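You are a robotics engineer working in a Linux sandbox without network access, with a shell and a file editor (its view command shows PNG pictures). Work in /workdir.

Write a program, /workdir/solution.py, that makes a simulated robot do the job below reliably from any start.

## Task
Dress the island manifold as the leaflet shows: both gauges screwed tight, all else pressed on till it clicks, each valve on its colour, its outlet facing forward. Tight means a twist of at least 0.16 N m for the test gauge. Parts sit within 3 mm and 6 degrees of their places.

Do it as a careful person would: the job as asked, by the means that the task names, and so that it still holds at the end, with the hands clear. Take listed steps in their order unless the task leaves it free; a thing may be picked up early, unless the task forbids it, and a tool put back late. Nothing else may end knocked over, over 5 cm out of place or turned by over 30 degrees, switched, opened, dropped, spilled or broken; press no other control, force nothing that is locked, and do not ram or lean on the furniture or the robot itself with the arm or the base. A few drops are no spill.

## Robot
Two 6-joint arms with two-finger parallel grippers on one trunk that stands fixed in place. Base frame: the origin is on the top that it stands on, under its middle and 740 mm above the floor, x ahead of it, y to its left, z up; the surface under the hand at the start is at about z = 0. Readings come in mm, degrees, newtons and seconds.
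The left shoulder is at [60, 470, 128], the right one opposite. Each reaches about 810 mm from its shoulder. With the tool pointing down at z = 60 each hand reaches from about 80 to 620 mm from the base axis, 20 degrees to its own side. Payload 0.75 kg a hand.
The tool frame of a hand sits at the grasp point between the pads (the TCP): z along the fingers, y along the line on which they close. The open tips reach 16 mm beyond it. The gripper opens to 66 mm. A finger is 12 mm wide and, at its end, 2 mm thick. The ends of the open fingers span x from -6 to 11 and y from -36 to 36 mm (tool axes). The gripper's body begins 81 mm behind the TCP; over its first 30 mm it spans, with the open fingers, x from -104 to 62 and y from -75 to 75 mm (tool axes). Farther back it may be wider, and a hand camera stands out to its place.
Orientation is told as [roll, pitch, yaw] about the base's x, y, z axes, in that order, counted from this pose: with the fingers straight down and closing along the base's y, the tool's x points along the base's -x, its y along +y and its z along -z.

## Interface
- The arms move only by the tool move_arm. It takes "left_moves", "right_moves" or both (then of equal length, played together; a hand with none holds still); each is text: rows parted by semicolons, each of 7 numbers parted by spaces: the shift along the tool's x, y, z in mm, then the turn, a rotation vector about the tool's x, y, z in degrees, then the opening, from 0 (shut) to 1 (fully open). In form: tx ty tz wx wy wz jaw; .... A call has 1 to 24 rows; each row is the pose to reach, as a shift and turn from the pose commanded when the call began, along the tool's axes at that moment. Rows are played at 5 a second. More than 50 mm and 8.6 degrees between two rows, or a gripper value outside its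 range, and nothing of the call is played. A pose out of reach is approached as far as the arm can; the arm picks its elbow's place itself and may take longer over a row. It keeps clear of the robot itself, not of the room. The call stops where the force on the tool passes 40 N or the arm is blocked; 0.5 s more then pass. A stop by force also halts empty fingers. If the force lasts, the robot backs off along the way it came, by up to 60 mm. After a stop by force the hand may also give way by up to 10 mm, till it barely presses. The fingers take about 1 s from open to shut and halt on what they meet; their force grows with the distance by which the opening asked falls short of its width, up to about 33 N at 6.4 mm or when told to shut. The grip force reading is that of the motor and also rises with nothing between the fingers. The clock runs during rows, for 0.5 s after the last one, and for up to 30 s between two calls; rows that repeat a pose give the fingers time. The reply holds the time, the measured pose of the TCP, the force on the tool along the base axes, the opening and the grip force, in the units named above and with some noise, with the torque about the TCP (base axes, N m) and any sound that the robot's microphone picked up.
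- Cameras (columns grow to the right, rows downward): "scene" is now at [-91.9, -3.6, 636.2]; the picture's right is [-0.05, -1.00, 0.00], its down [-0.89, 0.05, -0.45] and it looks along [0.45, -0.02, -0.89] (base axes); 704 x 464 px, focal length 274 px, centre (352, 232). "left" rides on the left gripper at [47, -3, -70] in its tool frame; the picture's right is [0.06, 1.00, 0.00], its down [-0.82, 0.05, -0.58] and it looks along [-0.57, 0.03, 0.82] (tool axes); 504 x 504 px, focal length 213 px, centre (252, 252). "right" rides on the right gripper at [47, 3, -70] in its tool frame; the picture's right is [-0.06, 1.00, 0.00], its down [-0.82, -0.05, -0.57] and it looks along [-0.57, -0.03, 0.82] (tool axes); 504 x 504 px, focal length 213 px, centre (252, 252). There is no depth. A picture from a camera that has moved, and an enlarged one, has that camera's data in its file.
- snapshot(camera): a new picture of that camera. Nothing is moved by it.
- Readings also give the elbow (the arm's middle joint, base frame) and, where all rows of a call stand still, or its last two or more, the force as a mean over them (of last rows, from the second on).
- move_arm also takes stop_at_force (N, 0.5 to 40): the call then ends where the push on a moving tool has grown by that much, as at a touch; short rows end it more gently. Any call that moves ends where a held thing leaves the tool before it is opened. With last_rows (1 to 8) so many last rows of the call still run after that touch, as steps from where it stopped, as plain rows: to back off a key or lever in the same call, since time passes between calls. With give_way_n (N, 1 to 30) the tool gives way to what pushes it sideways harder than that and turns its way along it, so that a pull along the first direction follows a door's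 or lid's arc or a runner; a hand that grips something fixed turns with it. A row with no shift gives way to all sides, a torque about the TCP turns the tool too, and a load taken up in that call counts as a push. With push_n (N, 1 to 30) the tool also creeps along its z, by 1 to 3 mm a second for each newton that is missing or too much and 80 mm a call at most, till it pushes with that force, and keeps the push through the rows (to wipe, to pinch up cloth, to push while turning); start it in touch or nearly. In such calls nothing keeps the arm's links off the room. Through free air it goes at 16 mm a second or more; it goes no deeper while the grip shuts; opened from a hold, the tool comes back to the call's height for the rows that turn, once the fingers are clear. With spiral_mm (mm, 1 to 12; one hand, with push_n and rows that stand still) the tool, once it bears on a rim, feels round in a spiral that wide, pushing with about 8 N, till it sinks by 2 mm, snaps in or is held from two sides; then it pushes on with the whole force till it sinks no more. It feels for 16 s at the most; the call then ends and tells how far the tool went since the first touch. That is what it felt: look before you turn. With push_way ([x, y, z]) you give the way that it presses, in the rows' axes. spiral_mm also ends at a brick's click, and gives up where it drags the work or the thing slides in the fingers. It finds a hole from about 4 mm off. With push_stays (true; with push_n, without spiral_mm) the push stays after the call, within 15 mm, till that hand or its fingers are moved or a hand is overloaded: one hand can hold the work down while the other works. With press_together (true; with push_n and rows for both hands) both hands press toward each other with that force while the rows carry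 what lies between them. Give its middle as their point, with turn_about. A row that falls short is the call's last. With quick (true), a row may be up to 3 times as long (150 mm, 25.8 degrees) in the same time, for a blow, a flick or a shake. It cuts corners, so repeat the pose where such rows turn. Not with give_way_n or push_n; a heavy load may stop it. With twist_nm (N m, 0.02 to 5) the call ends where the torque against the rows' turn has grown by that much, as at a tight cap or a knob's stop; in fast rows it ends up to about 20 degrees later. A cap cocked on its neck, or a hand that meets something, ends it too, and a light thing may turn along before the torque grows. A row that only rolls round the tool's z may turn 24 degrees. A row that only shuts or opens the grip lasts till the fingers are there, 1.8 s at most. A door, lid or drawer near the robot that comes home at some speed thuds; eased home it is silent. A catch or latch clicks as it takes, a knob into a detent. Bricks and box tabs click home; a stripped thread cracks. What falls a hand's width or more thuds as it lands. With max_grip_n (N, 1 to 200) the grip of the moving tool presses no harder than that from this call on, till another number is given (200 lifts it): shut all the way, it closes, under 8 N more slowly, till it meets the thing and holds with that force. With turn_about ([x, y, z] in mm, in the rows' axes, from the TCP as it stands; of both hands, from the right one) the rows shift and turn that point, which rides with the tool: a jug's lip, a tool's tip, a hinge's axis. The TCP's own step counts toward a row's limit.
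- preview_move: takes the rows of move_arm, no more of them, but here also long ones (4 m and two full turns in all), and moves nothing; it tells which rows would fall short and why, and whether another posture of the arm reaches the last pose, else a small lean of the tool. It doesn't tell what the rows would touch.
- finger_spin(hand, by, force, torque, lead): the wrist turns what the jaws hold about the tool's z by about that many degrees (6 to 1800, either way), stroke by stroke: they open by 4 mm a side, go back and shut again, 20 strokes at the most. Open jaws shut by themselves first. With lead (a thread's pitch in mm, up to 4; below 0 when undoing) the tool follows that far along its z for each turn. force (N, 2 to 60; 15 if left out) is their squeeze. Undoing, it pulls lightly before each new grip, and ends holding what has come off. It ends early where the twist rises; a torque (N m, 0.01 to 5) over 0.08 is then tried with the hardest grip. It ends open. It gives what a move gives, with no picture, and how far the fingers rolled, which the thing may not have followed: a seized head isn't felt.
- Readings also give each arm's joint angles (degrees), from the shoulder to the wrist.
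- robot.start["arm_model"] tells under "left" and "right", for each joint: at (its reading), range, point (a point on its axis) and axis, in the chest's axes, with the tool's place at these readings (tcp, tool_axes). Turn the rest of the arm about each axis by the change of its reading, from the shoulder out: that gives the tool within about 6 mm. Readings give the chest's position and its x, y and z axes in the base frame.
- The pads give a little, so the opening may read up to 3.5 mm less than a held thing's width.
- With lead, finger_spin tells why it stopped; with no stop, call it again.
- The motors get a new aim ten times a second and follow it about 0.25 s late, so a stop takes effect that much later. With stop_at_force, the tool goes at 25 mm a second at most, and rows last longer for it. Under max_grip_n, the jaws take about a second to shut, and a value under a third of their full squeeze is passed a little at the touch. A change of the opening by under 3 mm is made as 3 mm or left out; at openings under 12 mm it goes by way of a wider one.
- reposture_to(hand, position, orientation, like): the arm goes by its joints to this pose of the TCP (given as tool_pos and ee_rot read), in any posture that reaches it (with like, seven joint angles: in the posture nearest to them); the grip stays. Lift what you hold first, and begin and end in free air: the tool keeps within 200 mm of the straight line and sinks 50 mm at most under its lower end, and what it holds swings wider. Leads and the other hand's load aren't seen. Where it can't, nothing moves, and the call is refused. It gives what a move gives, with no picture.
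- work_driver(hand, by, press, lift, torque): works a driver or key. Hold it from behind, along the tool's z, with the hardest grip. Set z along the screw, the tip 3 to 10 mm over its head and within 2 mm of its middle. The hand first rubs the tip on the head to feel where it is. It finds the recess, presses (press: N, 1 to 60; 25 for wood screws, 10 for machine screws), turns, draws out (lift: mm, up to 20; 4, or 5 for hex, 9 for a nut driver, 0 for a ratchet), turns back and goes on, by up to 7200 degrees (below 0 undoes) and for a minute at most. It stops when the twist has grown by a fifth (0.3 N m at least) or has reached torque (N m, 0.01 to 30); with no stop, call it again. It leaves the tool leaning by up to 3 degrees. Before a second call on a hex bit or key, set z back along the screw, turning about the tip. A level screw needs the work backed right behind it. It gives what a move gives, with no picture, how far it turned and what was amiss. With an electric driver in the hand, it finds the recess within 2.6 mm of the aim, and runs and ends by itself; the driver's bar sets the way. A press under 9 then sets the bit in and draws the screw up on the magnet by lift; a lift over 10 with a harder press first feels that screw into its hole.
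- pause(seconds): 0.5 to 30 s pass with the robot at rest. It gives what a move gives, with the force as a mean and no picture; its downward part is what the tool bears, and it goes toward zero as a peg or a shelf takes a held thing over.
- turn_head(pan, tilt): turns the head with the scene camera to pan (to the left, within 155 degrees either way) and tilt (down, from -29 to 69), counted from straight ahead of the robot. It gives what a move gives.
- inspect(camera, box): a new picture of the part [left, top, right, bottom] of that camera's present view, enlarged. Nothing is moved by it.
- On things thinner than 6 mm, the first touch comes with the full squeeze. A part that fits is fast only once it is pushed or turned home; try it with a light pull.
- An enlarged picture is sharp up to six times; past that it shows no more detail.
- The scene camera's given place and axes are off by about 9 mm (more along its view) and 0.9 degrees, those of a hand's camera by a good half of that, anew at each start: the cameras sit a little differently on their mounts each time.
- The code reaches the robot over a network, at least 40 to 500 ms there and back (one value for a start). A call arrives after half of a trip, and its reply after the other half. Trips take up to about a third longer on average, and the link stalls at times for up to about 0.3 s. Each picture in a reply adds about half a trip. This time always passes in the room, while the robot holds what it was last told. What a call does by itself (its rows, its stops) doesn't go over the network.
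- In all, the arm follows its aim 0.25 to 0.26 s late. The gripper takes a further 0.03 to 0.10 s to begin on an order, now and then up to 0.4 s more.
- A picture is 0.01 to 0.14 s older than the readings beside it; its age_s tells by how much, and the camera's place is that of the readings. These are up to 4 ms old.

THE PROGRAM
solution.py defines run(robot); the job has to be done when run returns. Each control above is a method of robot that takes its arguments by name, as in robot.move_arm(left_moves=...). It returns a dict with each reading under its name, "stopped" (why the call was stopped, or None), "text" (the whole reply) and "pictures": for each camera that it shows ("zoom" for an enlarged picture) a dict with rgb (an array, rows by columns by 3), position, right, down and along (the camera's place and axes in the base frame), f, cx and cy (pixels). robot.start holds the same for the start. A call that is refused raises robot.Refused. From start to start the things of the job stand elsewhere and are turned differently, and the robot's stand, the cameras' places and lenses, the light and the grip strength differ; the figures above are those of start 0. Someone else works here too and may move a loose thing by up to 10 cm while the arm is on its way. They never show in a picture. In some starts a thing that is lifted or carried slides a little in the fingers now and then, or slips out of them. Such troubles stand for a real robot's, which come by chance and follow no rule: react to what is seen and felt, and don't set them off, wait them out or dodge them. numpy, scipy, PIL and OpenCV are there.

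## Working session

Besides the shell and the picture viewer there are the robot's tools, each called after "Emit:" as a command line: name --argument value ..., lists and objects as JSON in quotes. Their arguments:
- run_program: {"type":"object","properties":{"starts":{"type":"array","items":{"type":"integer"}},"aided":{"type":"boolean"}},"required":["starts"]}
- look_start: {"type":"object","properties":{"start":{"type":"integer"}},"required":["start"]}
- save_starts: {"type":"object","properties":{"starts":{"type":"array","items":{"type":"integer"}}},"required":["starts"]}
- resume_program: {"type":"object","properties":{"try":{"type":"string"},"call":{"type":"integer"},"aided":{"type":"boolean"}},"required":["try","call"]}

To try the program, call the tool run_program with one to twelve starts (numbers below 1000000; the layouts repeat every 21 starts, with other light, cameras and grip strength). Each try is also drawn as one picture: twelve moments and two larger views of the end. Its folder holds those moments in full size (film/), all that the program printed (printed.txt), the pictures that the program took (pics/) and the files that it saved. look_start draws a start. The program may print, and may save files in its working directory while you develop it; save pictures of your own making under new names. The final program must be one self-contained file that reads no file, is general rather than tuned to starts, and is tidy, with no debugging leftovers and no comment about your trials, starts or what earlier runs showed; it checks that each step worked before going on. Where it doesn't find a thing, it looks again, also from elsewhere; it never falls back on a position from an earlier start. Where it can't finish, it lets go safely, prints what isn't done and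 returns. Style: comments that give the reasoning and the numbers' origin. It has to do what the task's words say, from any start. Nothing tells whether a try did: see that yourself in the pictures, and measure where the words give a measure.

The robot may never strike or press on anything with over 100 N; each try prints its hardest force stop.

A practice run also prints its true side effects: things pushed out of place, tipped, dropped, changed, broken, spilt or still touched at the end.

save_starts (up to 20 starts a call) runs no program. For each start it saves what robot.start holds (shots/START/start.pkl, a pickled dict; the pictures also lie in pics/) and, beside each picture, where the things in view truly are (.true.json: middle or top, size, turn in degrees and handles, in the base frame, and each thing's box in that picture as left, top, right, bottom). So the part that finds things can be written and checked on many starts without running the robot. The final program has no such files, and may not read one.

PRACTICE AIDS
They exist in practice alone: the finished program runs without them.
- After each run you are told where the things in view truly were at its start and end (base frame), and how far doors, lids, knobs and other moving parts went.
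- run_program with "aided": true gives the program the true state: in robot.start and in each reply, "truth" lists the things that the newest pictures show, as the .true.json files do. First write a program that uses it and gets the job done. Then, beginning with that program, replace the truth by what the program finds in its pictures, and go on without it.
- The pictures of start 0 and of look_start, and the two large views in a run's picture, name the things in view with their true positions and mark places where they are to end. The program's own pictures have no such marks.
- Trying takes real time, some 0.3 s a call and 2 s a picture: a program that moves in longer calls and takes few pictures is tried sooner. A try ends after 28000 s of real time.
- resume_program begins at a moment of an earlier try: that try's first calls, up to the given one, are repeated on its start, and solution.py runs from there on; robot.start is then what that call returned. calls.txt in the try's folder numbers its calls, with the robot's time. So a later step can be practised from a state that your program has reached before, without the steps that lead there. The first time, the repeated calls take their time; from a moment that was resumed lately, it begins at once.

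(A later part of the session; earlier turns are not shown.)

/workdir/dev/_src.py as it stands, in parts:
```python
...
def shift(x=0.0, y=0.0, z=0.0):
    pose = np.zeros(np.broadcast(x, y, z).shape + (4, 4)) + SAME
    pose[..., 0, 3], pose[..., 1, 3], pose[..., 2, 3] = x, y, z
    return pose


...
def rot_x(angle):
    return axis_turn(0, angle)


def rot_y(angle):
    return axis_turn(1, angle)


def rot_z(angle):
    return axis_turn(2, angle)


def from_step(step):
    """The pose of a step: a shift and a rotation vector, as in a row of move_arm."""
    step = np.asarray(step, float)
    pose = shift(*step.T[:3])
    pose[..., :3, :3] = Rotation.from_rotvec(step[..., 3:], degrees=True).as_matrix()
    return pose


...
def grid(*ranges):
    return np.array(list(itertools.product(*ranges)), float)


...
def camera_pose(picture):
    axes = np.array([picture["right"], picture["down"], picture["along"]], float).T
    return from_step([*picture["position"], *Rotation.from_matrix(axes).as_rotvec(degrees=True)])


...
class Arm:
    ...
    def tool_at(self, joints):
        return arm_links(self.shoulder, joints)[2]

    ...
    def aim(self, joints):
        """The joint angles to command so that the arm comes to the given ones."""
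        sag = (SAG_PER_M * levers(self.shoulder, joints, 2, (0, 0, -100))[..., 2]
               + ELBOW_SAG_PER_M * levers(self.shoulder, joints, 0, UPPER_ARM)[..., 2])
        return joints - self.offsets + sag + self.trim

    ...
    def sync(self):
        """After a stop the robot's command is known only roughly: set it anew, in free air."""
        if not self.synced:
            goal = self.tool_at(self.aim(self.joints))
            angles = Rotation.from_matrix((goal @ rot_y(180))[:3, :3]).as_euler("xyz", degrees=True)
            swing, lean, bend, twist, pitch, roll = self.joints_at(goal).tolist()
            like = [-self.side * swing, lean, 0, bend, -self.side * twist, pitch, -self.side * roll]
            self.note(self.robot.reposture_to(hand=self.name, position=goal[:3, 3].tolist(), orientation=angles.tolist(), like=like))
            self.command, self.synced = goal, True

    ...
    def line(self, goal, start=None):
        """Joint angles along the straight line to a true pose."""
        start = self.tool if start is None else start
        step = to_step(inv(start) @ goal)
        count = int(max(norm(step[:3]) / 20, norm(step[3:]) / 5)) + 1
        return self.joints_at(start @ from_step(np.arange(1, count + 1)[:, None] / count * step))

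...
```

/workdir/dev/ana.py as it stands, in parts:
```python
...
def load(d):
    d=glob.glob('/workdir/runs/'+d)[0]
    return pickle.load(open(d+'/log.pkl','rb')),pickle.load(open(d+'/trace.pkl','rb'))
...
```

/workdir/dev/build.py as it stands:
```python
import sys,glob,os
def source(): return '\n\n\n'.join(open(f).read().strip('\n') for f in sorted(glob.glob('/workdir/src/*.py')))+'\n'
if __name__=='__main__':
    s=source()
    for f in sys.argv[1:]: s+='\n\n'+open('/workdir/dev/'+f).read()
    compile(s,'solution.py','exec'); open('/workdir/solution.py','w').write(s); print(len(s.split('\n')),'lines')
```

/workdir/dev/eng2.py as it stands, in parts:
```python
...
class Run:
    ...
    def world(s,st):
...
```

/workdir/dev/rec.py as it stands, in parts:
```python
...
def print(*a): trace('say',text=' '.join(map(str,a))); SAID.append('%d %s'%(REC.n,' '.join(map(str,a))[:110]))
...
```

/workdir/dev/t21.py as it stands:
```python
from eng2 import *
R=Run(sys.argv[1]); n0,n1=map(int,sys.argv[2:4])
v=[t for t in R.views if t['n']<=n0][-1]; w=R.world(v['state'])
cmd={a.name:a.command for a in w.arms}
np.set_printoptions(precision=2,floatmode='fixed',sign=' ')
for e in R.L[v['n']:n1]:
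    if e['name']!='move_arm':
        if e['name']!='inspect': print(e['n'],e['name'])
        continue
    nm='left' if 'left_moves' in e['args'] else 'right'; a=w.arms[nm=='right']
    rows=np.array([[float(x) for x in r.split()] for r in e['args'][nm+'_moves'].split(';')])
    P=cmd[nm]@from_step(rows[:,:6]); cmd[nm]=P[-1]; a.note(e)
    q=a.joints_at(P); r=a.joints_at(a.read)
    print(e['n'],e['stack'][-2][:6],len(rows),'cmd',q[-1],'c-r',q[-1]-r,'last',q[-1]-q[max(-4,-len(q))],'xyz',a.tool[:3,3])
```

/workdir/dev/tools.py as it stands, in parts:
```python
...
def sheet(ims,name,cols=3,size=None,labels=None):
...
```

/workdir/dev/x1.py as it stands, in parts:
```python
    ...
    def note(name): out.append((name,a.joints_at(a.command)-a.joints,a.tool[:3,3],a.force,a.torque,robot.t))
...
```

View /workdir/runs/021_start3/film.png

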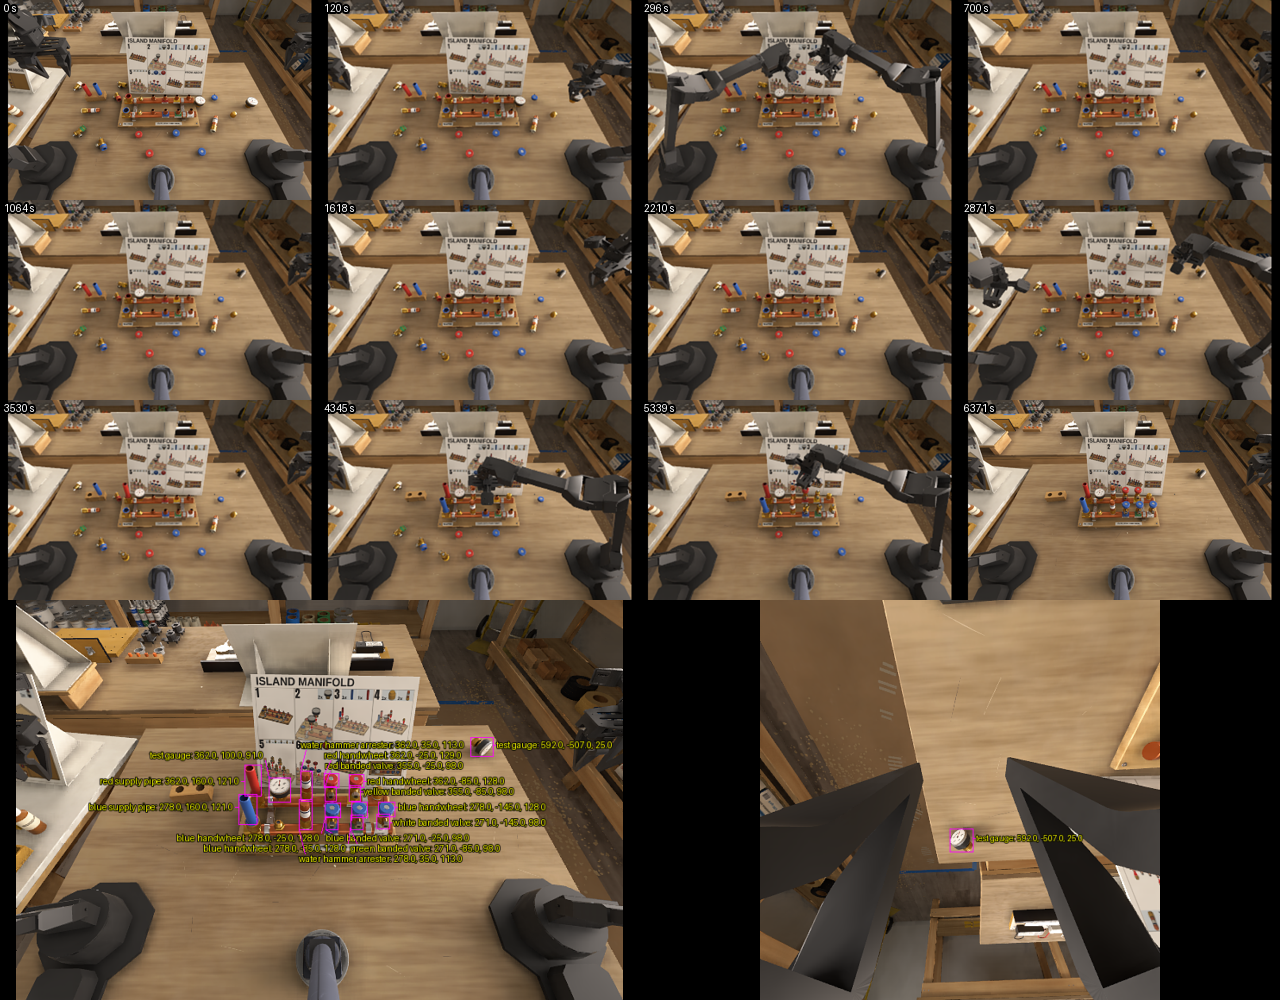

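```bash
cd /workdir/dev; python3 - <<'EOF'
from ana import *
def extra(e): return [l for l in e['text'].split('\n') if not l.startswith(('left','right','time','chest','head','truth'))]
L,T=load('021_start5')
for n in (526,527,535,545,552,867,874): e=L[n-1]; print(n,e['stack'][-3:],e['stopped'],extra(e),e['right_tool_pos'],e['right_ee_rot'],e['left_tool_pos'],e['left_ee_rot'])
for s in (0,3,5):
    L,T=load(f'021_start{s}'); c=collections.Counter()
    for e in L:
        for l in extra(e): c[l[:75]]+=1
    print(s,c.most_common(14))
EOF
python3 ana.py 021_start3 2770 2850 | grep -v "sight\|held" | cut -c1-150;  python3 ana.py 021_start3 3410 3454 | grep  "press" | cut -c1-150; python3 ana.py 021_start3 | grep -A3 "^3363\|SAY" | tail -32 | cut -c1-150
```

```text
526 ['reach_for', 'settle', 'send'] None [] [150.3, -345.3, 40.3] [-16.4, 45.3, -35.6] [283.1, 158.6, 215.5] [0.8, -1.4, -17.9]
527 ['reach_for', 'advance', 'send'] None [] [139.2, -342.6, 28.5] [-16.4, 45.3, -35.6] [283.1, 158.6, 215.5] [0.8, -1.4, -17.9]
535 ['reach_for', 'advance', 'send'] None [] [133.0, -340.1, 32.8] [16.7, -45.2, 143.9] [283.1, 158.6, 215.5] [0.8, -1.4, -17.9]
545 ['reach_for', 'advance', 'send'] None [] [169.7, -345.2, 65.1] [16.1, -45.8, 144.6] [533.3, 393.1, 24.3] [-0.2, -3.4, 74.8]
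552 ['reach_for', 'advance', 'send'] None [] [120.9, -333.0, 35.1] [-16.9, 45.1, -36.0] [532.9, 390.2, 70.0] [-0.3, -3.5, 75.0]
867 ['reach_for', 'advance', 'send'] None [] [362.4, -80.7, 165.4] [-2.2, -2.3, 153.5] [208.3, 489.6, 42.2] [0.7, 11.6, 41.4]
874 ['reach_for', 'advance', 'send'] None [] [362.6, -81.2, 168.0] [-2.5, -2.2, 153.5] [207.5, 483.4, 38.9] [-8.3, -11.5, -137.0]
0 [('stops so far: 2, the hardest at 50 N', 889), ('taken', 350), ('3.03 times; it has an f, cx and cy of its own', 45), ('3.07 times; it has an f, cx and cy of its own', 45), ('3.13 times; it has an f, cx and cy of its own', 45), ('3.68 times; it has an f, cx and cy of its own', 45), ('3.74 times; it has an f, cx and cy of its own', 45), ('3.77 times; it has an f, cx and cy of its own', 45), ('5.80 times; it has an f, cx and cy of its own', 36), ('5.46 times; it has an f, cx and cy of its own', 36), ('stops so far: 1, the hardest at 50 N', 30), ('5.10 times; it has an f, cx and cy of its own', 27), ('5.87 times; it has an f, cx and cy of its own', 26), ('heard: snap', 13)]
3 [('taken', 820), ('2.52 times; it has an f, cx and cy of its own', 140), ('3.27 times; it has an f, cx and cy of its own', 140), ('2.51 times; it has an f, cx and cy of its own', 70), ('3.24 times; it has an f, cx and cy of its own', 70), ('4.78 times; it has an f, cx and cy of its own', 70), ('5.10 times; it has an f, cx and cy of its own', 36), ('5.04 times; it has an f, cx and cy of its own', 30), ('4.73 times; it has an f, cx and cy of its own', 25), ('heard: snap', 14), ('4.42 times; it has an f, cx and cy of its own', 14), ('4.69 times; it has an f, cx and cy of its own', 6), ('4.46 times; it has an f, cx and cy of its own', 5), ('3.09 times; it has an f, cx and cy of its own', 1)]
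5 [('taken', 284), ('4.59 times; it has an f, cx and cy of its own', 47), ('4.34 times; it has an f, cx and cy of its own', 44), ('2.92 times; it has an f, cx and cy of its own', 16), ('heard: snap', 15), ('4.26 times; it has an f, cx and cy of its own', 14), ('4.03 times; it has an f, cx and cy of its own', 13), ('2.43 times; it has an f, cx and cy of its own', 8), ('2.44 times; it has an f, cx and cy of its own', 8), ('2.45 times; it has an f, cx and cy of its own', 8), ('2.94 times; it has an f, cx and cy of its own', 8), ('4.00 times; it has an f, cx and cy of its own', 7), ('2.82 times; it has an f, cx and cy of its own', 1), ('stopped in row 23 (left hand): the torque grew by the amount asked; the com', 1)]
2775 hover miss=[-0.4, 0.4, -1.1, 0.5, 0.0, -0.1] count=2
2782 hover miss=[-2.6, -0.9, 1.8, 0.4, 0.8, 0.1] count=3
2789 hover miss=[-0.4, 0.7, 2.0, -0.2, 0.2, -0.2] count=4
2797 entered miss=[-0.3, -0.1, -6.0, 0.4, 0.2, -0.1] force=[-5.6, -7.2, -1.5]
2798 press push=6 miss=[0.1, 0.1, 0.7] force=[-1.9, -2.5, 4.5] heard= stopped=None
2799 press push=10 miss=[0.1, 0.1, 0.6] force=[-4.4, -6.3, 5.1] heard= stopped=None
2800 press push=14 miss=[0.1, 0.2, 0.5] force=[-0.3, 1.3, 13.6] heard= stopped=None
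2801 press push=18 miss=[0.1, 0.2, 0.4] force=[0.2, 2.3, 16.3] heard= stopped=None
2802 press push=22 miss=[0.1, 0.2, 0.3] force=[2.3, 6.0, 19.0] heard= stopped=None
2803 press push=26 miss=[0.1, 0.2, 0.3] force=[-2.3, -1.8, 17.9] heard= stopped=None
2804 press push=30 miss=[0.0, -0.0, 0.1] force=[0.7, 1.7, 20.5] heard= stopped=None
2805 press push=34 miss=[0.0, -0.0, 0.0] force=[-2.5, -3.8, 21.0] heard= stopped=None
2810 seated kind=red handwheel share=0.83 count=156 miss=[-0.0, -0.1, 1.4, -1.0, 0.3, 2.2] doubt=[0.2, 0.2, 0.3, 0.8, 0.9, 3.9]
2810 do what=finish kind=red handwheel place=[363.5, -27.0, 129.4]
2819 press push=6 miss=[-1.0, -1.3, 1.3] force=[8.9, 15.2, 5.6] heard= stopped=None
2820 press push=10 miss=[-1.2, -1.6, 1.2] force=[6.2, 10.8, 6.7] heard= stopped=None
2821 press push=14 miss=[-1.8, -2.4, 1.1] force=[-3.1, -3.1, 1.0] heard= stopped=None
2822 press push=18 miss=[-2.0, -2.7, 0.9] force=[-0.4, -1.4, 4.6] heard= stopped=None
2823 press push=22 miss=[-2.4, -3.0, 0.2] force=[-1.9, -3.6, 6.6] heard= stopped=None
2824 press push=26 miss=[-2.4, -3.1, 0.2] force=[5.8, 8.7, 17.5] heard= stopped=None
2825 press push=30 miss=[-2.5, -3.1, 0.1] force=[6.0, 8.6, 20.2] heard= stopped=None
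2826 press push=34 miss=[-2.4, -3.1, 0.1] force=[-4.6, -6.6, 14.6] heard= stopped=None
2830 seated kind=red handwheel share=0.91 count=231 miss=[-0.5, -0.1, -0.2, -1.0, 1.2, 1.4] doubt=[0.2, 0.2, 0.2, 0.8, 0.6, 5.3]
2830 do what=finish kind=red handwheel place=[363.5, -27.0, 128.0]
2839 press push=6 miss=[-0.7, -1.6, 3.8] force=[5.5, 9.0, 2.8] heard= stopped=None
2840 press push=10 miss=[-1.1, -2.0, 1.1] force=[0.3, 1.9, 4.0] heard= stopped=None
2841 press push=14 miss=[-1.3, -2.1, 1.1] force=[-0.2, 0.1, 6.1] heard= stopped=None
2842 press push=18 miss=[-1.3, -2.5, 0.8] force=[4.1, 6.7, 13.5] heard= stopped=None
2843 press push=22 miss=[-1.4, -3.1, 0.6] force=[-0.8, -0.5, 11.3] heard= stopped=None
2844 press push=26 miss=[-1.4, -3.1, 0.5] force=[-4.7, -6.0, 12.1] heard= stopped=None
2845 press push=30 miss=[-1.4, -3.1, 0.4] force=[1.2, 1.9, 17.2] heard= stopped=None
2846 press push=34 miss=[-1.5, -3.1, 0.4] force=[-2.8, -6.5, 17.7] heard= stopped=None
2850 seated kind=red handwheel share=0.92 count=228 miss=[-0.4, 0.1, -0.2, -1.0, 1.2, 1.3] doubt=[0.2, 0.2, 0.2, 0.8, 0.6, 4.9]
2850 do what=finish kind=red handwheel place=[363.5, -27.0, 128.0]
3443 press push=6 miss=[0.1, 0.3, 2.6] force=[2.7, 4.3, 6.3] heard= stopped=None
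3444 press push=10 miss=[0.3, 0.6, 1.0] force=[-2.2, -1.4, 11.6] heard= stopped=None
3445 press push=14 miss=[0.4, 0.6, 1.0] force=[-0.3, -0.2, 14.1] heard= stopped=None
3446 press push=18 miss=[0.3, 0.6, 1.0] force=[0.4, 0.9, 17.7] heard= stopped=None
3447 press push=22 miss=[0.3, 0.6, 0.9] force=[-1.5, -3.2, 17.2] heard= stopped=None
3448 press push=26 miss=[0.2, 0.6, 0.8] force=[-0.1, -0.8, 20.1] heard= stopped=None
3449 press push=30 miss=[0.5, 1.1, 0.1] force=[3.1, 4.8, 22.3] heard=heard: snap stopped=None
127 SAY front gauge: the right arm was stopped: stopped in row 2 (right hand): the held thing left the tool; the commanded pose is now the measured on
181  362 take gauge [696, 185, 20] ('left', 62) | calls 60 pics 30 sim 114 cpu 9
241  476 take gauge [668, 181, 20] ('left', 62) | calls 58 pics 29 sim 110 cpu 8
299  585 take gauge [672, 179, 20] ('left', 63) | calls 74 pics 36 sim 144 cpu 8
--
1291 SAY front gauge: no gauge is in sight | calls 60 pics 29
1351 2580 take gauge [697, 181, 20] ('left', 64) | calls 59 pics 29 sim 110 cpu 7
1410 2690 take gauge [684, 182, 20] ('left', 62) | calls 59 pics 29 sim 111 cpu 7
1469 2800 take gauge [683, 176, 20] ('left', 64) | calls 59 pics 29 sim 113 cpu 8
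--
3363 5938 take red handwheel [193, 103, 10] ('right', 16) | calls 4 pics 1 sim 10 cpu 1
3367 5948 take red handwheel [194, 104, 10] ('right', 16) | calls 9 pics 1 sim 17 cpu 1
3376 5965 take red handwheel [194, 104, 10] ('right', 17) | calls 2 pics 1 sim 2 cpu 0
3378 5967 take red handwheel [193, 104, 10] ('right', 18) | calls 3 pics 1 sim 8 cpu 1
--
3387 SAY back red handwheel on the yellow valve: the right arm finds no free way | calls 2 pics 0
3389 5996 take red handwheel [194, 103, 10] ('right', 17) | calls 3 pics 1 sim 7 cpu 1
3392 6003 take red handwheel [194, 104, 10] ('right', 18) | calls 13 pics 3 sim 24 cpu 1
3405 6027 fit_part red handwheel [194, 102, 10]  | calls 0 pics 0 sim 0 cpu 1
3405 SAY back red handwheel on the yellow valve: the right arm finds no free way | calls 2 pics 0
3407 6032 fit_part red handwheel [194, 102, 10]  | calls 47 pics 14 sim 74 cpu 10
3454 6106 take blue handwheel [403, -308, 10] ('right', 12) | calls 4 pics 2 sim 10 cpu 1
3458 6115 take blue handwheel [389, -340, 10] ('right', 11) | calls 13 pics 3 sim 24 cpu 0
--
3612 SAY Not done: front gauge, back red handwheel on the red valve | calls 0 pics 0
```

```bash
cd /workdir/dev; export OMP_NUM_THREADS=1 OPENBLAS_NUM_THREADS=1; sed -i "s/'last',q\[-1\]-q\[max(-4,-len(q))\],'xyz',a.tool\[:3,3\])/'xyz',a.tool[:3,3].round(1),'dz %.1f'%(P[-1][2,3]-a.read[2,3]),'F',a.force)/" t21.py; python3 t21.py 021_start5 714 723;python3 t21.py 021_start5 728 743;  python3 t21.py 021_start3 2797 2826; python3 t21.py 021_start0 1022 1031; grep -n "force" /workdir/runs/021_start0/calls.txt | head -5; python3 - <<'EOF'
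from ana import *
L,T=load('021_start0')
for e in L:
    if e.get('stopped') and 'torque' not in e['stopped']: print(e['n'],e['stack'][-4:],e['stopped'])
EOF
```

```text
715 advanc 4 cmd [-61.52  16.90  83.40  -5.28  65.92  19.71] c-r [-0.22 -0.37 -0.04  0.07 -0.01 -0.44] xyz [ 275.10   32.00  148.80] dz 3.3 F [ 2.80 -2.60  4.00]
716 advanc 5 cmd [-61.52  17.43  84.48  -5.28  64.97  19.85] c-r [-0.23 -0.05 -0.02 -0.02  0.04 -0.29] xyz [ 275.00   33.30  141.30] dz 0.5 F [-0.30  2.60  6.20]
717 advanc 5 cmd [-61.52  18.03  85.68  -5.30  63.82  20.01] c-r [-0.19  0.26  0.70 -0.08 -0.21 -0.14] xyz [ 275.40   32.50  136.70] dz -6.1 F [ 3.90 -3.00 13.80]
718 advanc 3 cmd [-61.52  18.35  85.95  -5.25  63.87  20.02] c-r [-0.20  0.81  0.54  0.00  0.46 -0.07] xyz [ 275.50   32.40  136.60] dz -10.4 F [ 3.80 -5.30 18.80]
719 advanc 3 cmd [-61.52  18.65  86.16  -5.20  64.01  20.02] c-r [-0.19  1.11  0.74  0.02  0.62  0.05] xyz [ 275.50   32.40  136.60] dz -14.2 F [ 4.50 -6.80 18.90]
720 advanc 3 cmd [-61.52  18.95  86.37  -5.15  64.15  20.02] c-r [-0.26  1.39  0.96  0.25  0.71 -0.29] xyz [ 275.50   32.50  136.50] dz -18.0 F [ 1.70 -1.90 19.20]
721 advanc 3 cmd [-61.52  19.25  86.58  -5.09  64.29  20.02] c-r [-0.18  1.73  1.09  0.16  0.93 -0.06] xyz [ 275.30   32.50  136.40] dz -21.7 F [  0.80   0.40  18.70]
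722 advanc 3 cmd [-61.52  19.55  86.79  -5.04  64.43  20.02] c-r [-0.15  1.95  1.43  0.17  0.83 -0.20] xyz [ 275.00   32.60  136.20] dz -25.2 F [-1.30  3.10 20.70]
723 follow 6 cmd [-61.42  16.47  84.62  -5.39  63.39  19.88] c-r [-0.10 -1.25 -0.44 -0.13 -0.30 -0.01] xyz [ 275.80   31.80  136.90] dz 13.6 F [ 0.60 -0.90 -0.20]
728 follow 4 cmd [-64.27  16.91  68.85   2.19  83.01  -4.18] c-r [-0.14 -0.14 -1.32  0.30  0.53 -0.26] xyz [ 270.90   38.40  216.10] dz 8.6 F [-5.20 11.90 -5.80]
729 snapshot
731 settle 6 cmd [-64.27  18.51  73.77   2.19  77.03  -4.26] c-r [-0.11 -0.36 -0.14  0.09 -0.00 -0.19] xyz [ 274.90   31.30  182.20] dz 3.9 F [ 2.10 -1.80  4.90]
732 settle 5 cmd [-64.28  18.63  73.73   2.17  77.32  -4.30] c-r [ 0.04 -0.27 -0.34  0.27  0.08 -0.11] xyz [ 272.50   31.50  180.90] dz 4.2 F [ 2.10 -3.10  5.00]
733 settle 5 cmd [-64.12  18.72  73.54   2.35  77.39  -4.22] c-r [-0.03 -0.28 -0.50  0.19 -0.19 -0.11] xyz [ 274.60   33.60  180.00] dz 5.4 F [ 0.40  0.10  3.20]
734 settle 5 cmd [-64.20  18.71  73.38   2.28  77.13  -4.22] c-r [ 0.02 -0.37 -0.19  0.05 -0.15  0.03] xyz [ 275.10   30.70  182.30] dz 4.4 F [-1.80  3.90 -0.10]
735 settle 5 cmd [-64.15  18.62  73.68   2.13  77.16  -4.08] c-r [-0.06 -0.47 -0.08  0.15 -0.20 -0.01] xyz [ 274.90   31.70  181.00] dz 4.6 F [ 1.60 -4.40  4.30]
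736 advanc 5 cmd [-64.15  19.11  74.72   2.13  76.53  -4.09] c-r [ 0.04  0.04  0.23  0.02 -0.13  0.13] xyz [ 274.50   31.80  177.30] dz -1.6 F [ 1.30 -1.40  9.40]
737 advanc 3 cmd [-64.15  19.44  75.27   2.12  76.25  -4.09] c-r [ 0.05  0.47  0.57  0.02 -0.10  0.04] xyz [ 274.50   31.60  177.20] dz -7.3 F [-3.50  6.20 10.40]
738 advanc 3 cmd [-64.15  19.74  75.47   2.12  76.35  -4.09] c-r [ 0.11  0.77  0.78 -0.08 -0.01  0.03] xyz [ 274.30   31.50  177.20] dz -11.0 F [ 1.10 -1.10 17.10]
739 advanc 3 cmd [-64.15  20.04  75.68   2.11  76.45  -4.09] c-r [ 0.14  1.17  0.79 -0.12  0.27  0.17] xyz [ 274.10   31.60  177.10] dz -14.7 F [-0.70  1.70 18.70]
740 advanc 3 cmd [-64.15  20.34  75.88   2.11  76.54  -4.09] c-r [ 0.10  1.49  0.97 -0.10  0.38  0.02] xyz [ 274.30   31.80  177.10] dz -18.4 F [ 3.40 -4.40 24.10]
741 advanc 3 cmd [-64.15  20.64  76.09   2.10  76.64  -4.09] c-r [ 0.11  1.76  1.22 -0.10  0.36  0.03] xyz [ 274.10   31.90  177.00] dz -22.0 F [ 0.90 -2.20 25.20]
742 advanc 3 cmd [-64.15  20.93  76.29   2.10  76.73  -4.09] c-r [ 0.09  2.05  1.25 -0.10  0.53  0.01] xyz [ 274.10   32.30  176.00] dz -24.7 F [ 2.40 -4.30 27.80]
743 follow 5 cmd [-64.05  18.13  74.12   2.04  76.44  -3.94] c-r [ 0.12 -0.80 -0.75  0.07  0.14  0.04] xyz [ 274.10   32.00  176.50] dz 11.2 F [-4.90  8.90 -5.20]
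2798 advanc 5 cmd [58.66 27.28 69.58 -5.77 68.73  7.08] c-r [ 0.42 -0.64  0.74 -0.50  0.14  0.28] xyz [363.40 -26.90 137.40] dz 1.5 F [-1.90 -2.50  4.50]
2799 advanc 3 cmd [58.66 27.64 69.96 -5.75 68.66  7.09] c-r [ 0.47 -0.25  1.07 -0.61  0.12  0.37] xyz [363.40 -27.00 137.30] dz -4.0 F [-4.40 -6.30  5.10]
2800 advanc 3 cmd [58.66 27.97 70.17 -5.74 68.79  7.09] c-r [ 0.47  0.05  1.30 -0.59  0.25  0.37] xyz [363.40 -26.90 137.20] dz -8.4 F [-0.30  1.30 13.60]
2801 advanc 3 cmd [58.66 28.30 70.38 -5.72 68.92  7.09] c-r [ 0.47  0.38  1.49 -0.58  0.40  0.36] xyz [363.40 -26.90 137.10] dz -12.7 F [  0.20   2.30  16.30]
2802 advanc 3 cmd [58.66 28.63 70.60 -5.71 69.05  7.09] c-r [ 0.52  0.72  1.67 -0.71  0.58  0.56] xyz [363.40 -26.90 137.00] dz -17.0 F [  2.30   6.00  19.00]
2803 advanc 3 cmd [58.66 28.96 70.81 -5.70 69.18  7.09] c-r [ 0.52  1.05  1.88 -0.70  0.71  0.56] xyz [363.40 -26.90 137.00] dz -21.4 F [-2.30 -1.80 17.90]
2804 advanc 3 cmd [58.66 29.29 71.02 -5.68 69.31  7.09] c-r [ 0.50  1.34  2.14 -0.64  0.72  0.34] xyz [363.30 -27.10 136.80] dz -25.6 F [  0.70   1.70  20.50]
2805 advanc 3 cmd [58.66 29.61 71.23 -5.67 69.44  7.09] c-r [ 0.50  1.67  2.33 -0.62  0.87  0.34] xyz [363.30 -27.10 136.70] dz -29.8 F [-2.50 -3.80 21.00]
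2806 follow 6 cmd [58.76 26.26 68.97 -5.69 68.58  6.94] c-r [ 0.62 -1.81  0.81 -0.68 -0.71  0.28] xyz [363.70 -26.70 139.50] dz 13.0 F [-3.30 -6.00 -4.90]
2807 set_ja 2 cmd [58.76 26.26 68.97 -5.69 68.58  6.94] c-r [ 0.62 -1.73  0.71 -0.67 -0.58  0.26] xyz [363.70 -26.70 139.60] dz 12.8 F [ 3.70  4.60  1.00]
2808 follow 5 cmd [58.98 23.40 64.45 -5.75 75.33  7.18] c-r [ 0.77 -2.54 -0.08 -0.80  0.17  0.55] xyz [358.70 -32.80 176.50] dz 24.2 F [ 2.50  2.00 -5.90]
2809 snapshot
2811 follow 3 cmd [57.11 28.18 54.95 -2.45 83.92 -4.34] c-r [ 0.71 -0.97  0.19 -0.68 -0.07  0.38] xyz [365.70 -33.10 198.40] dz 8.2 F [-4.10 -5.20 -0.30]
2812 snapshot
2814 settle 6 cmd [57.16 28.18 60.36 -2.58 77.70 -4.32] c-r [ 0.51 -2.07  0.98 -0.43 -0.47 -0.11] xyz [368.80 -27.10 164.70] dz 14.2 F [  6.50  10.50   3.30]
2815 settle 5 cmd [57.76 27.85 61.44 -3.12 77.52 -4.27] c-r [ 0.56 -2.39  0.74 -0.50 -0.40 -0.02] xyz [363.60 -28.00 157.20] dz 18.5 F [  9.30  13.80   3.30]
2816 settle 5 cmd [57.81 27.53 61.20 -3.19 77.59 -4.18] c-r [ 0.41 -2.67  1.12 -0.28 -0.57 -0.07] xyz [363.70 -26.50 161.00] dz 19.0 F [ 6.00  9.00 -1.20]
2817 settle 5 cmd [57.66 27.25 61.58 -2.96 77.41 -4.24] c-r [ 0.56 -2.91  1.37 -0.49 -0.78  0.16] xyz [364.40 -27.70 160.70] dz 19.9 F [  9.50  16.30   3.30]
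2818 settle 5 cmd [57.81 27.02 61.83 -3.18 77.20 -4.01] c-r [ 0.55 -2.81  1.15 -0.60 -0.47  0.18] xyz [363.50 -27.00 161.50] dz 20.0 F [ 10.00  16.10   1.90]
2819 advanc 5 cmd [57.81 27.52 62.91 -3.19 76.57 -4.02] c-r [ 0.58 -2.00  0.61 -0.59  0.02  0.15] xyz [362.70 -28.90 155.50] dz 15.3 F [  8.90  15.20   5.60]
2820 advanc 4 cmd [57.81 27.86 63.72 -3.19 76.05 -4.02] c-r [ 0.59 -1.41  0.96 -0.61 -0.09  0.13] xyz [362.50 -29.20 155.40] dz 7.7 F [  6.20  10.80   6.70]
2821 advanc 3 cmd [57.81 28.19 63.92 -3.20 76.15 -4.02] c-r [ 0.63 -0.94  0.94 -0.71  0.00  0.20] xyz [362.00 -30.00 155.30] dz 3.4 F [-3.10 -3.10  1.00]
2822 advanc 3 cmd [57.81 28.52 64.13 -3.20 76.25 -4.02] c-r [ 0.62 -0.61  1.11 -0.71  0.03  0.20] xyz [361.70 -30.20 155.10] dz -0.8 F [-0.40 -1.40  4.60]
2823 advanc 3 cmd [57.81 28.85 64.33 -3.20 76.35 -4.02] c-r [ 0.60 -0.26  1.15 -0.70  0.16  0.17] xyz [361.30 -30.50 154.40] dz -4.4 F [-1.90 -3.60  6.60]
2824 advanc 3 cmd [57.81 29.18 64.53 -3.21 76.45 -4.02] c-r [ 0.60  0.01  1.45 -0.70  0.13  0.18] xyz [361.30 -30.60 154.30] dz -8.6 F [  5.80   8.70  17.50]
2825 advanc 3 cmd [57.81 29.51 64.74 -3.21 76.55 -4.02] c-r [ 0.55  0.44  1.48 -0.60  0.42  0.10] xyz [361.20 -30.60 154.30] dz -12.9 F [  6.00   8.60  20.20]
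2826 advanc 3 cmd [57.81 29.84 64.94 -3.22 76.65 -4.02] c-r [ 0.59  0.51  2.14 -0.69  0.01  0.19] xyz [361.30 -30.60 154.20] dz -17.1 F [-4.60 -6.60 14.60]
1023 advanc 5 cmd [ 81.98  26.08  86.97 -55.98  57.08 -89.19] c-r [ 0.15 -1.18  0.44 -0.73  0.09  0.28] xyz [ 267.70   34.20  113.40] dz 9.9 F [ 0.10  3.20  4.10]
1024 advanc 6 cmd [ 81.98  27.15  87.91 -56.43  56.18 -87.74] c-r [ 0.12 -0.76  0.58 -0.25  0.06  0.26] xyz [ 267.60   34.10  104.60] dz 4.1 F [ 0.50  2.40  7.30]
1025 advanc 5 cmd [ 81.98  27.87  88.47 -56.50  55.70 -86.99] c-r [ 0.02 -0.14  1.05  0.26 -0.45  0.58] xyz [ 267.70   34.30  104.40] dz -5.5 F [-1.90 -4.70 12.70]
1026 advanc 3 cmd [ 81.98  28.20  88.67 -56.15  55.66 -86.99] c-r [ 0.01  0.18  1.21  0.78 -0.45  0.62] xyz [ 267.80   34.40  104.40] dz -10.4 F [-0.40  0.10 16.00]
1027 advanc 3 cmd [ 81.98  28.53  88.88 -55.81  55.62 -86.99] c-r [ 0.00  0.48  1.42  1.16 -0.49  0.85] xyz [ 267.80   34.50  104.30] dz -15.2 F [-1.50 -1.30 20.40]
1028 advanc 3 cmd [ 81.98  28.85  89.09 -55.46  55.58 -86.99] c-r [ 0.02  0.84  1.59  1.51 -0.46  0.72] xyz [ 267.80   34.50  104.30] dz -20.1 F [-2.10  2.80 23.30]
1029 advanc 3 cmd [ 81.98  29.18  89.29 -55.11  55.53 -86.99] c-r [ 0.04  1.17  1.75  1.87 -0.42  0.57] xyz [ 267.90   34.50  104.10] dz -24.7 F [-1.30  1.20 28.10]
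1030 advanc 3 cmd [ 81.98  29.51  89.50 -54.76  55.49 -86.99] c-r [ 0.07  1.44  1.83  2.08 -0.30  0.50] xyz [ 267.70   34.20  102.50] dz -28.0 F [-0.50  1.60 26.90]
1031 follow 6 cmd [ 82.08  26.34  87.41 -57.79  55.93 -86.84] c-r [ 0.15 -1.74 -0.24 -0.95  0.12  0.64] xyz [ 267.50   34.30  102.50] dz 19.5 F [-0.70 -6.70 -1.40]
231 ['fit_part', 'screw', 'roll', 'send'] stopped in row 8 (left hand): the held thing left the tool; the commanded pose is now the measured one
235 ['fit_part', 'screw', 'roll', 'send'] stopped in row 4 (left hand): the force on the tool passed its limit at 50 N (the readings are from after the stop); the commanded pose is now the measured one
265 ['finish', 'screw', 'roll', 'send'] stopped in row 4 (left hand): the held thing left the tool; the commanded pose is now the measured one
269 ['finish', 'screw', 'roll', 'send'] stopped in row 8 (left hand): the force on the tool passed its limit at 46 N (the readings are from after the stop); the commanded pose is now the measured one
848 ['take', 'slide', 'follow', 'send'] stopped in row 5 (left hand): the held thing left the tool; the commanded pose is now the measured one
```

```bash
cd /workdir/dev; export OMP_NUM_THREADS=1 OPENBLAS_NUM_THREADS=1; cat > t22.py <<'EOF'
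from eng2 import *
import matplotlib; matplotlib.use('Agg'); import matplotlib.pyplot as plt
fig,ax=plt.subplots(4,1,figsize=(15,12))
for axx,(run,nm) in zip(ax,(('021_start3','right'),('021_start5','right'),('021_start5','left'),('021_start0','right'))):
    R=Run(run); w=R.world(R.views[0]['state']); a=w.arms[nm=='right']; a.trim=np.zeros(6); a.offsets=np.zeros(6); cmd=a.command; out=[]; ev=[]
    for e in R.L[R.views[0]['n']:]:
        if e['n'] in R.byn: cmd=R.byn[e['n']]['state']['arms'][nm]['command']
        if e['name']=='reposture_to' and e['args']['hand']==nm:
            r,p,y=e['args']['orientation']; cmd=shift(*e['args']['position'])@rot_z(y)@rot_y(p)@rot_x(r)@rot_y(180); ev.append((e['n'],'g'))
        if e['name']!='move_arm' or nm+'_moves' not in e['args']: continue
        rows=np.array([[float(x) for x in r.split()] for r in e['args'][nm+'_moves'].split(';')])
        cmd=cmd@from_step(rows[-1,:6]); a.note(e)
        if 'press' in e['stack'] and 'follow' in e['stack']: ev.append((e['n'],'k'))
        if e['stack'][-2] in('settle',) or 'travel' in e['stack']:
            out.append([e['n'],*(cmd-a.tool_at(a.aim(a.joints)))[:3,3]])
    out=np.array(out)
    for i,c in enumerate('rgb'): axx.plot(out[:,0],out[:,1+i],c+'.',ms=3)
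    for n,c in ev: axx.axvline(n,color=c,lw=.5)
    axx.set_ylim(-25,25); axx.grid()
plt.tight_layout(); plt.savefig('/workdir/pics/a.png',dpi=80)
EOF
python3 t22.py
```

```text
Traceback (most recent call last):
  File "/workdir/dev/t22.py", line 2, in <module>
    import matplotlib; matplotlib.use('Agg'); import matplotlib.pyplot as plt
    ^^^^^^^^^^^^^^^^^
ModuleNotFoundError: No module named 'matplotlib'
```

View /workdir/pics/a.png

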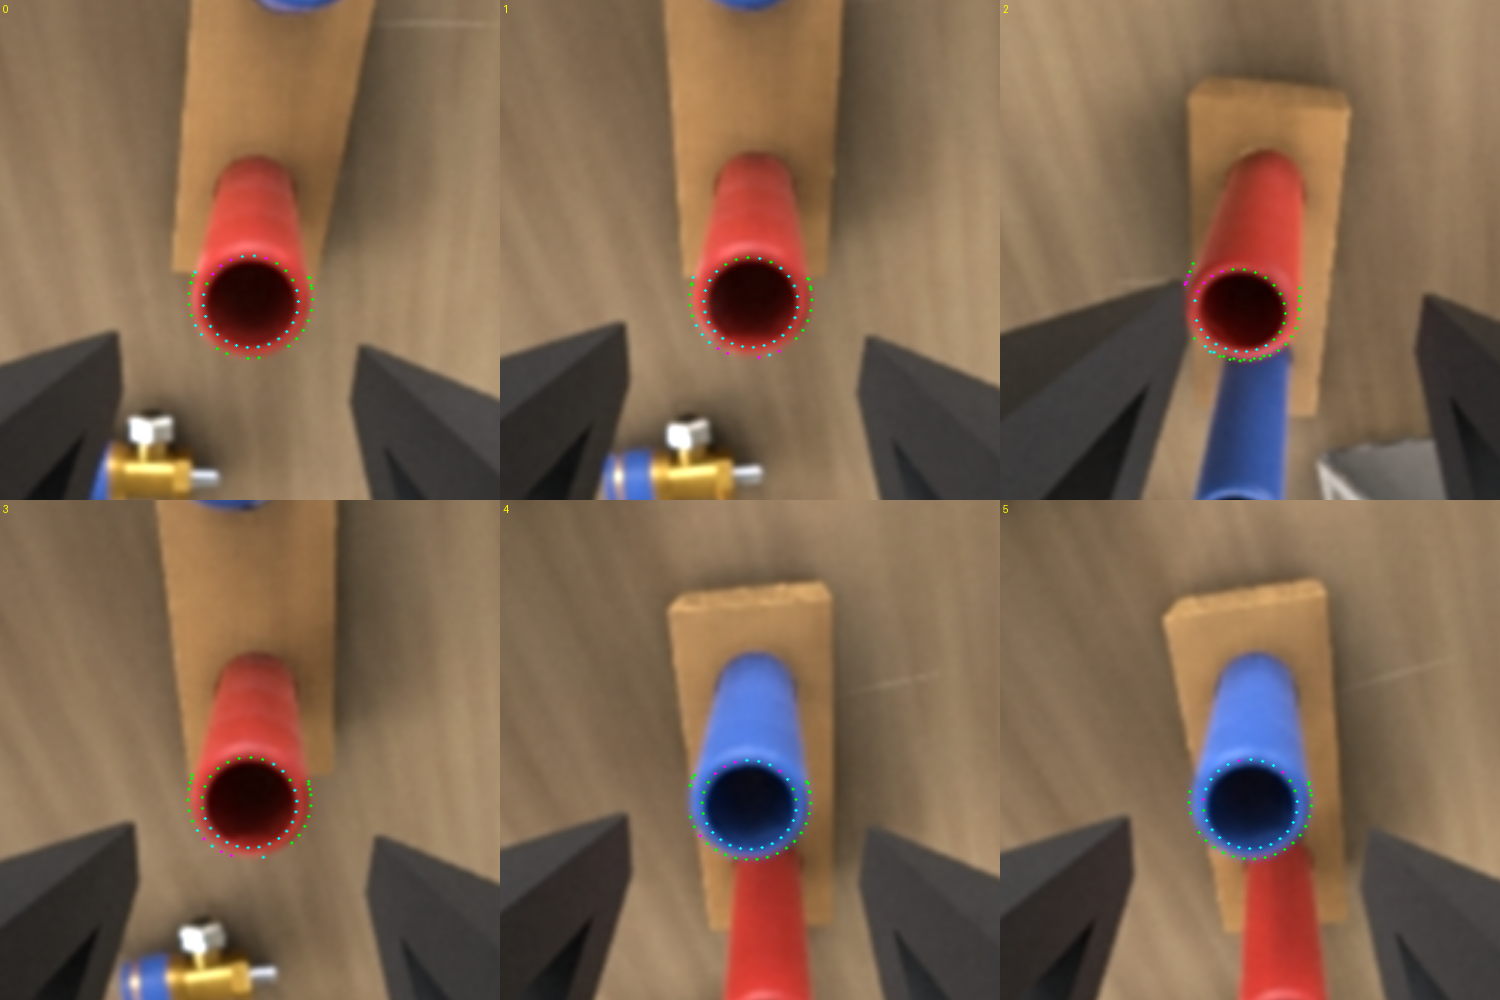

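```bash
cd /workdir/dev; export OMP_NUM_THREADS=1 OPENBLAS_NUM_THREADS=1; python3 - <<'EOF'
s=open('t22.py').read()
s=s.replace("import matplotlib; matplotlib.use('Agg'); import matplotlib.pyplot as plt\nfig,ax=plt.subplots(4,1,figsize=(15,12))\n","ax=[np.full((200,1200,3),255,np.uint8) for i in range(4)]\n")
s=s[:s.index("    for i,c in enumerate('rgb')")]+"""    k=1200/len(R.L)
    for y in (20,60,100,140,180): cv2.line(axx,(0,y),(1200,y),(200,200,200))
    for n,c in ev: cv2.line(axx,(int(n*k),0),(int(n*k),200),(0,200,0) if c=='g' else (90,90,90))
    for i,c in enumerate(((255,0,0),(0,170,0),(0,0,255))):
        for o in out: cv2.circle(axx,(int(o[0]*k),int(100-4*np.nan_to_num(o[1+i]))),1,c,-1)
sheet(ax,'a',1)
"""
open('t22.py','w').write(s)
EOF
python3 t22.py
```

```text
(no output)
```

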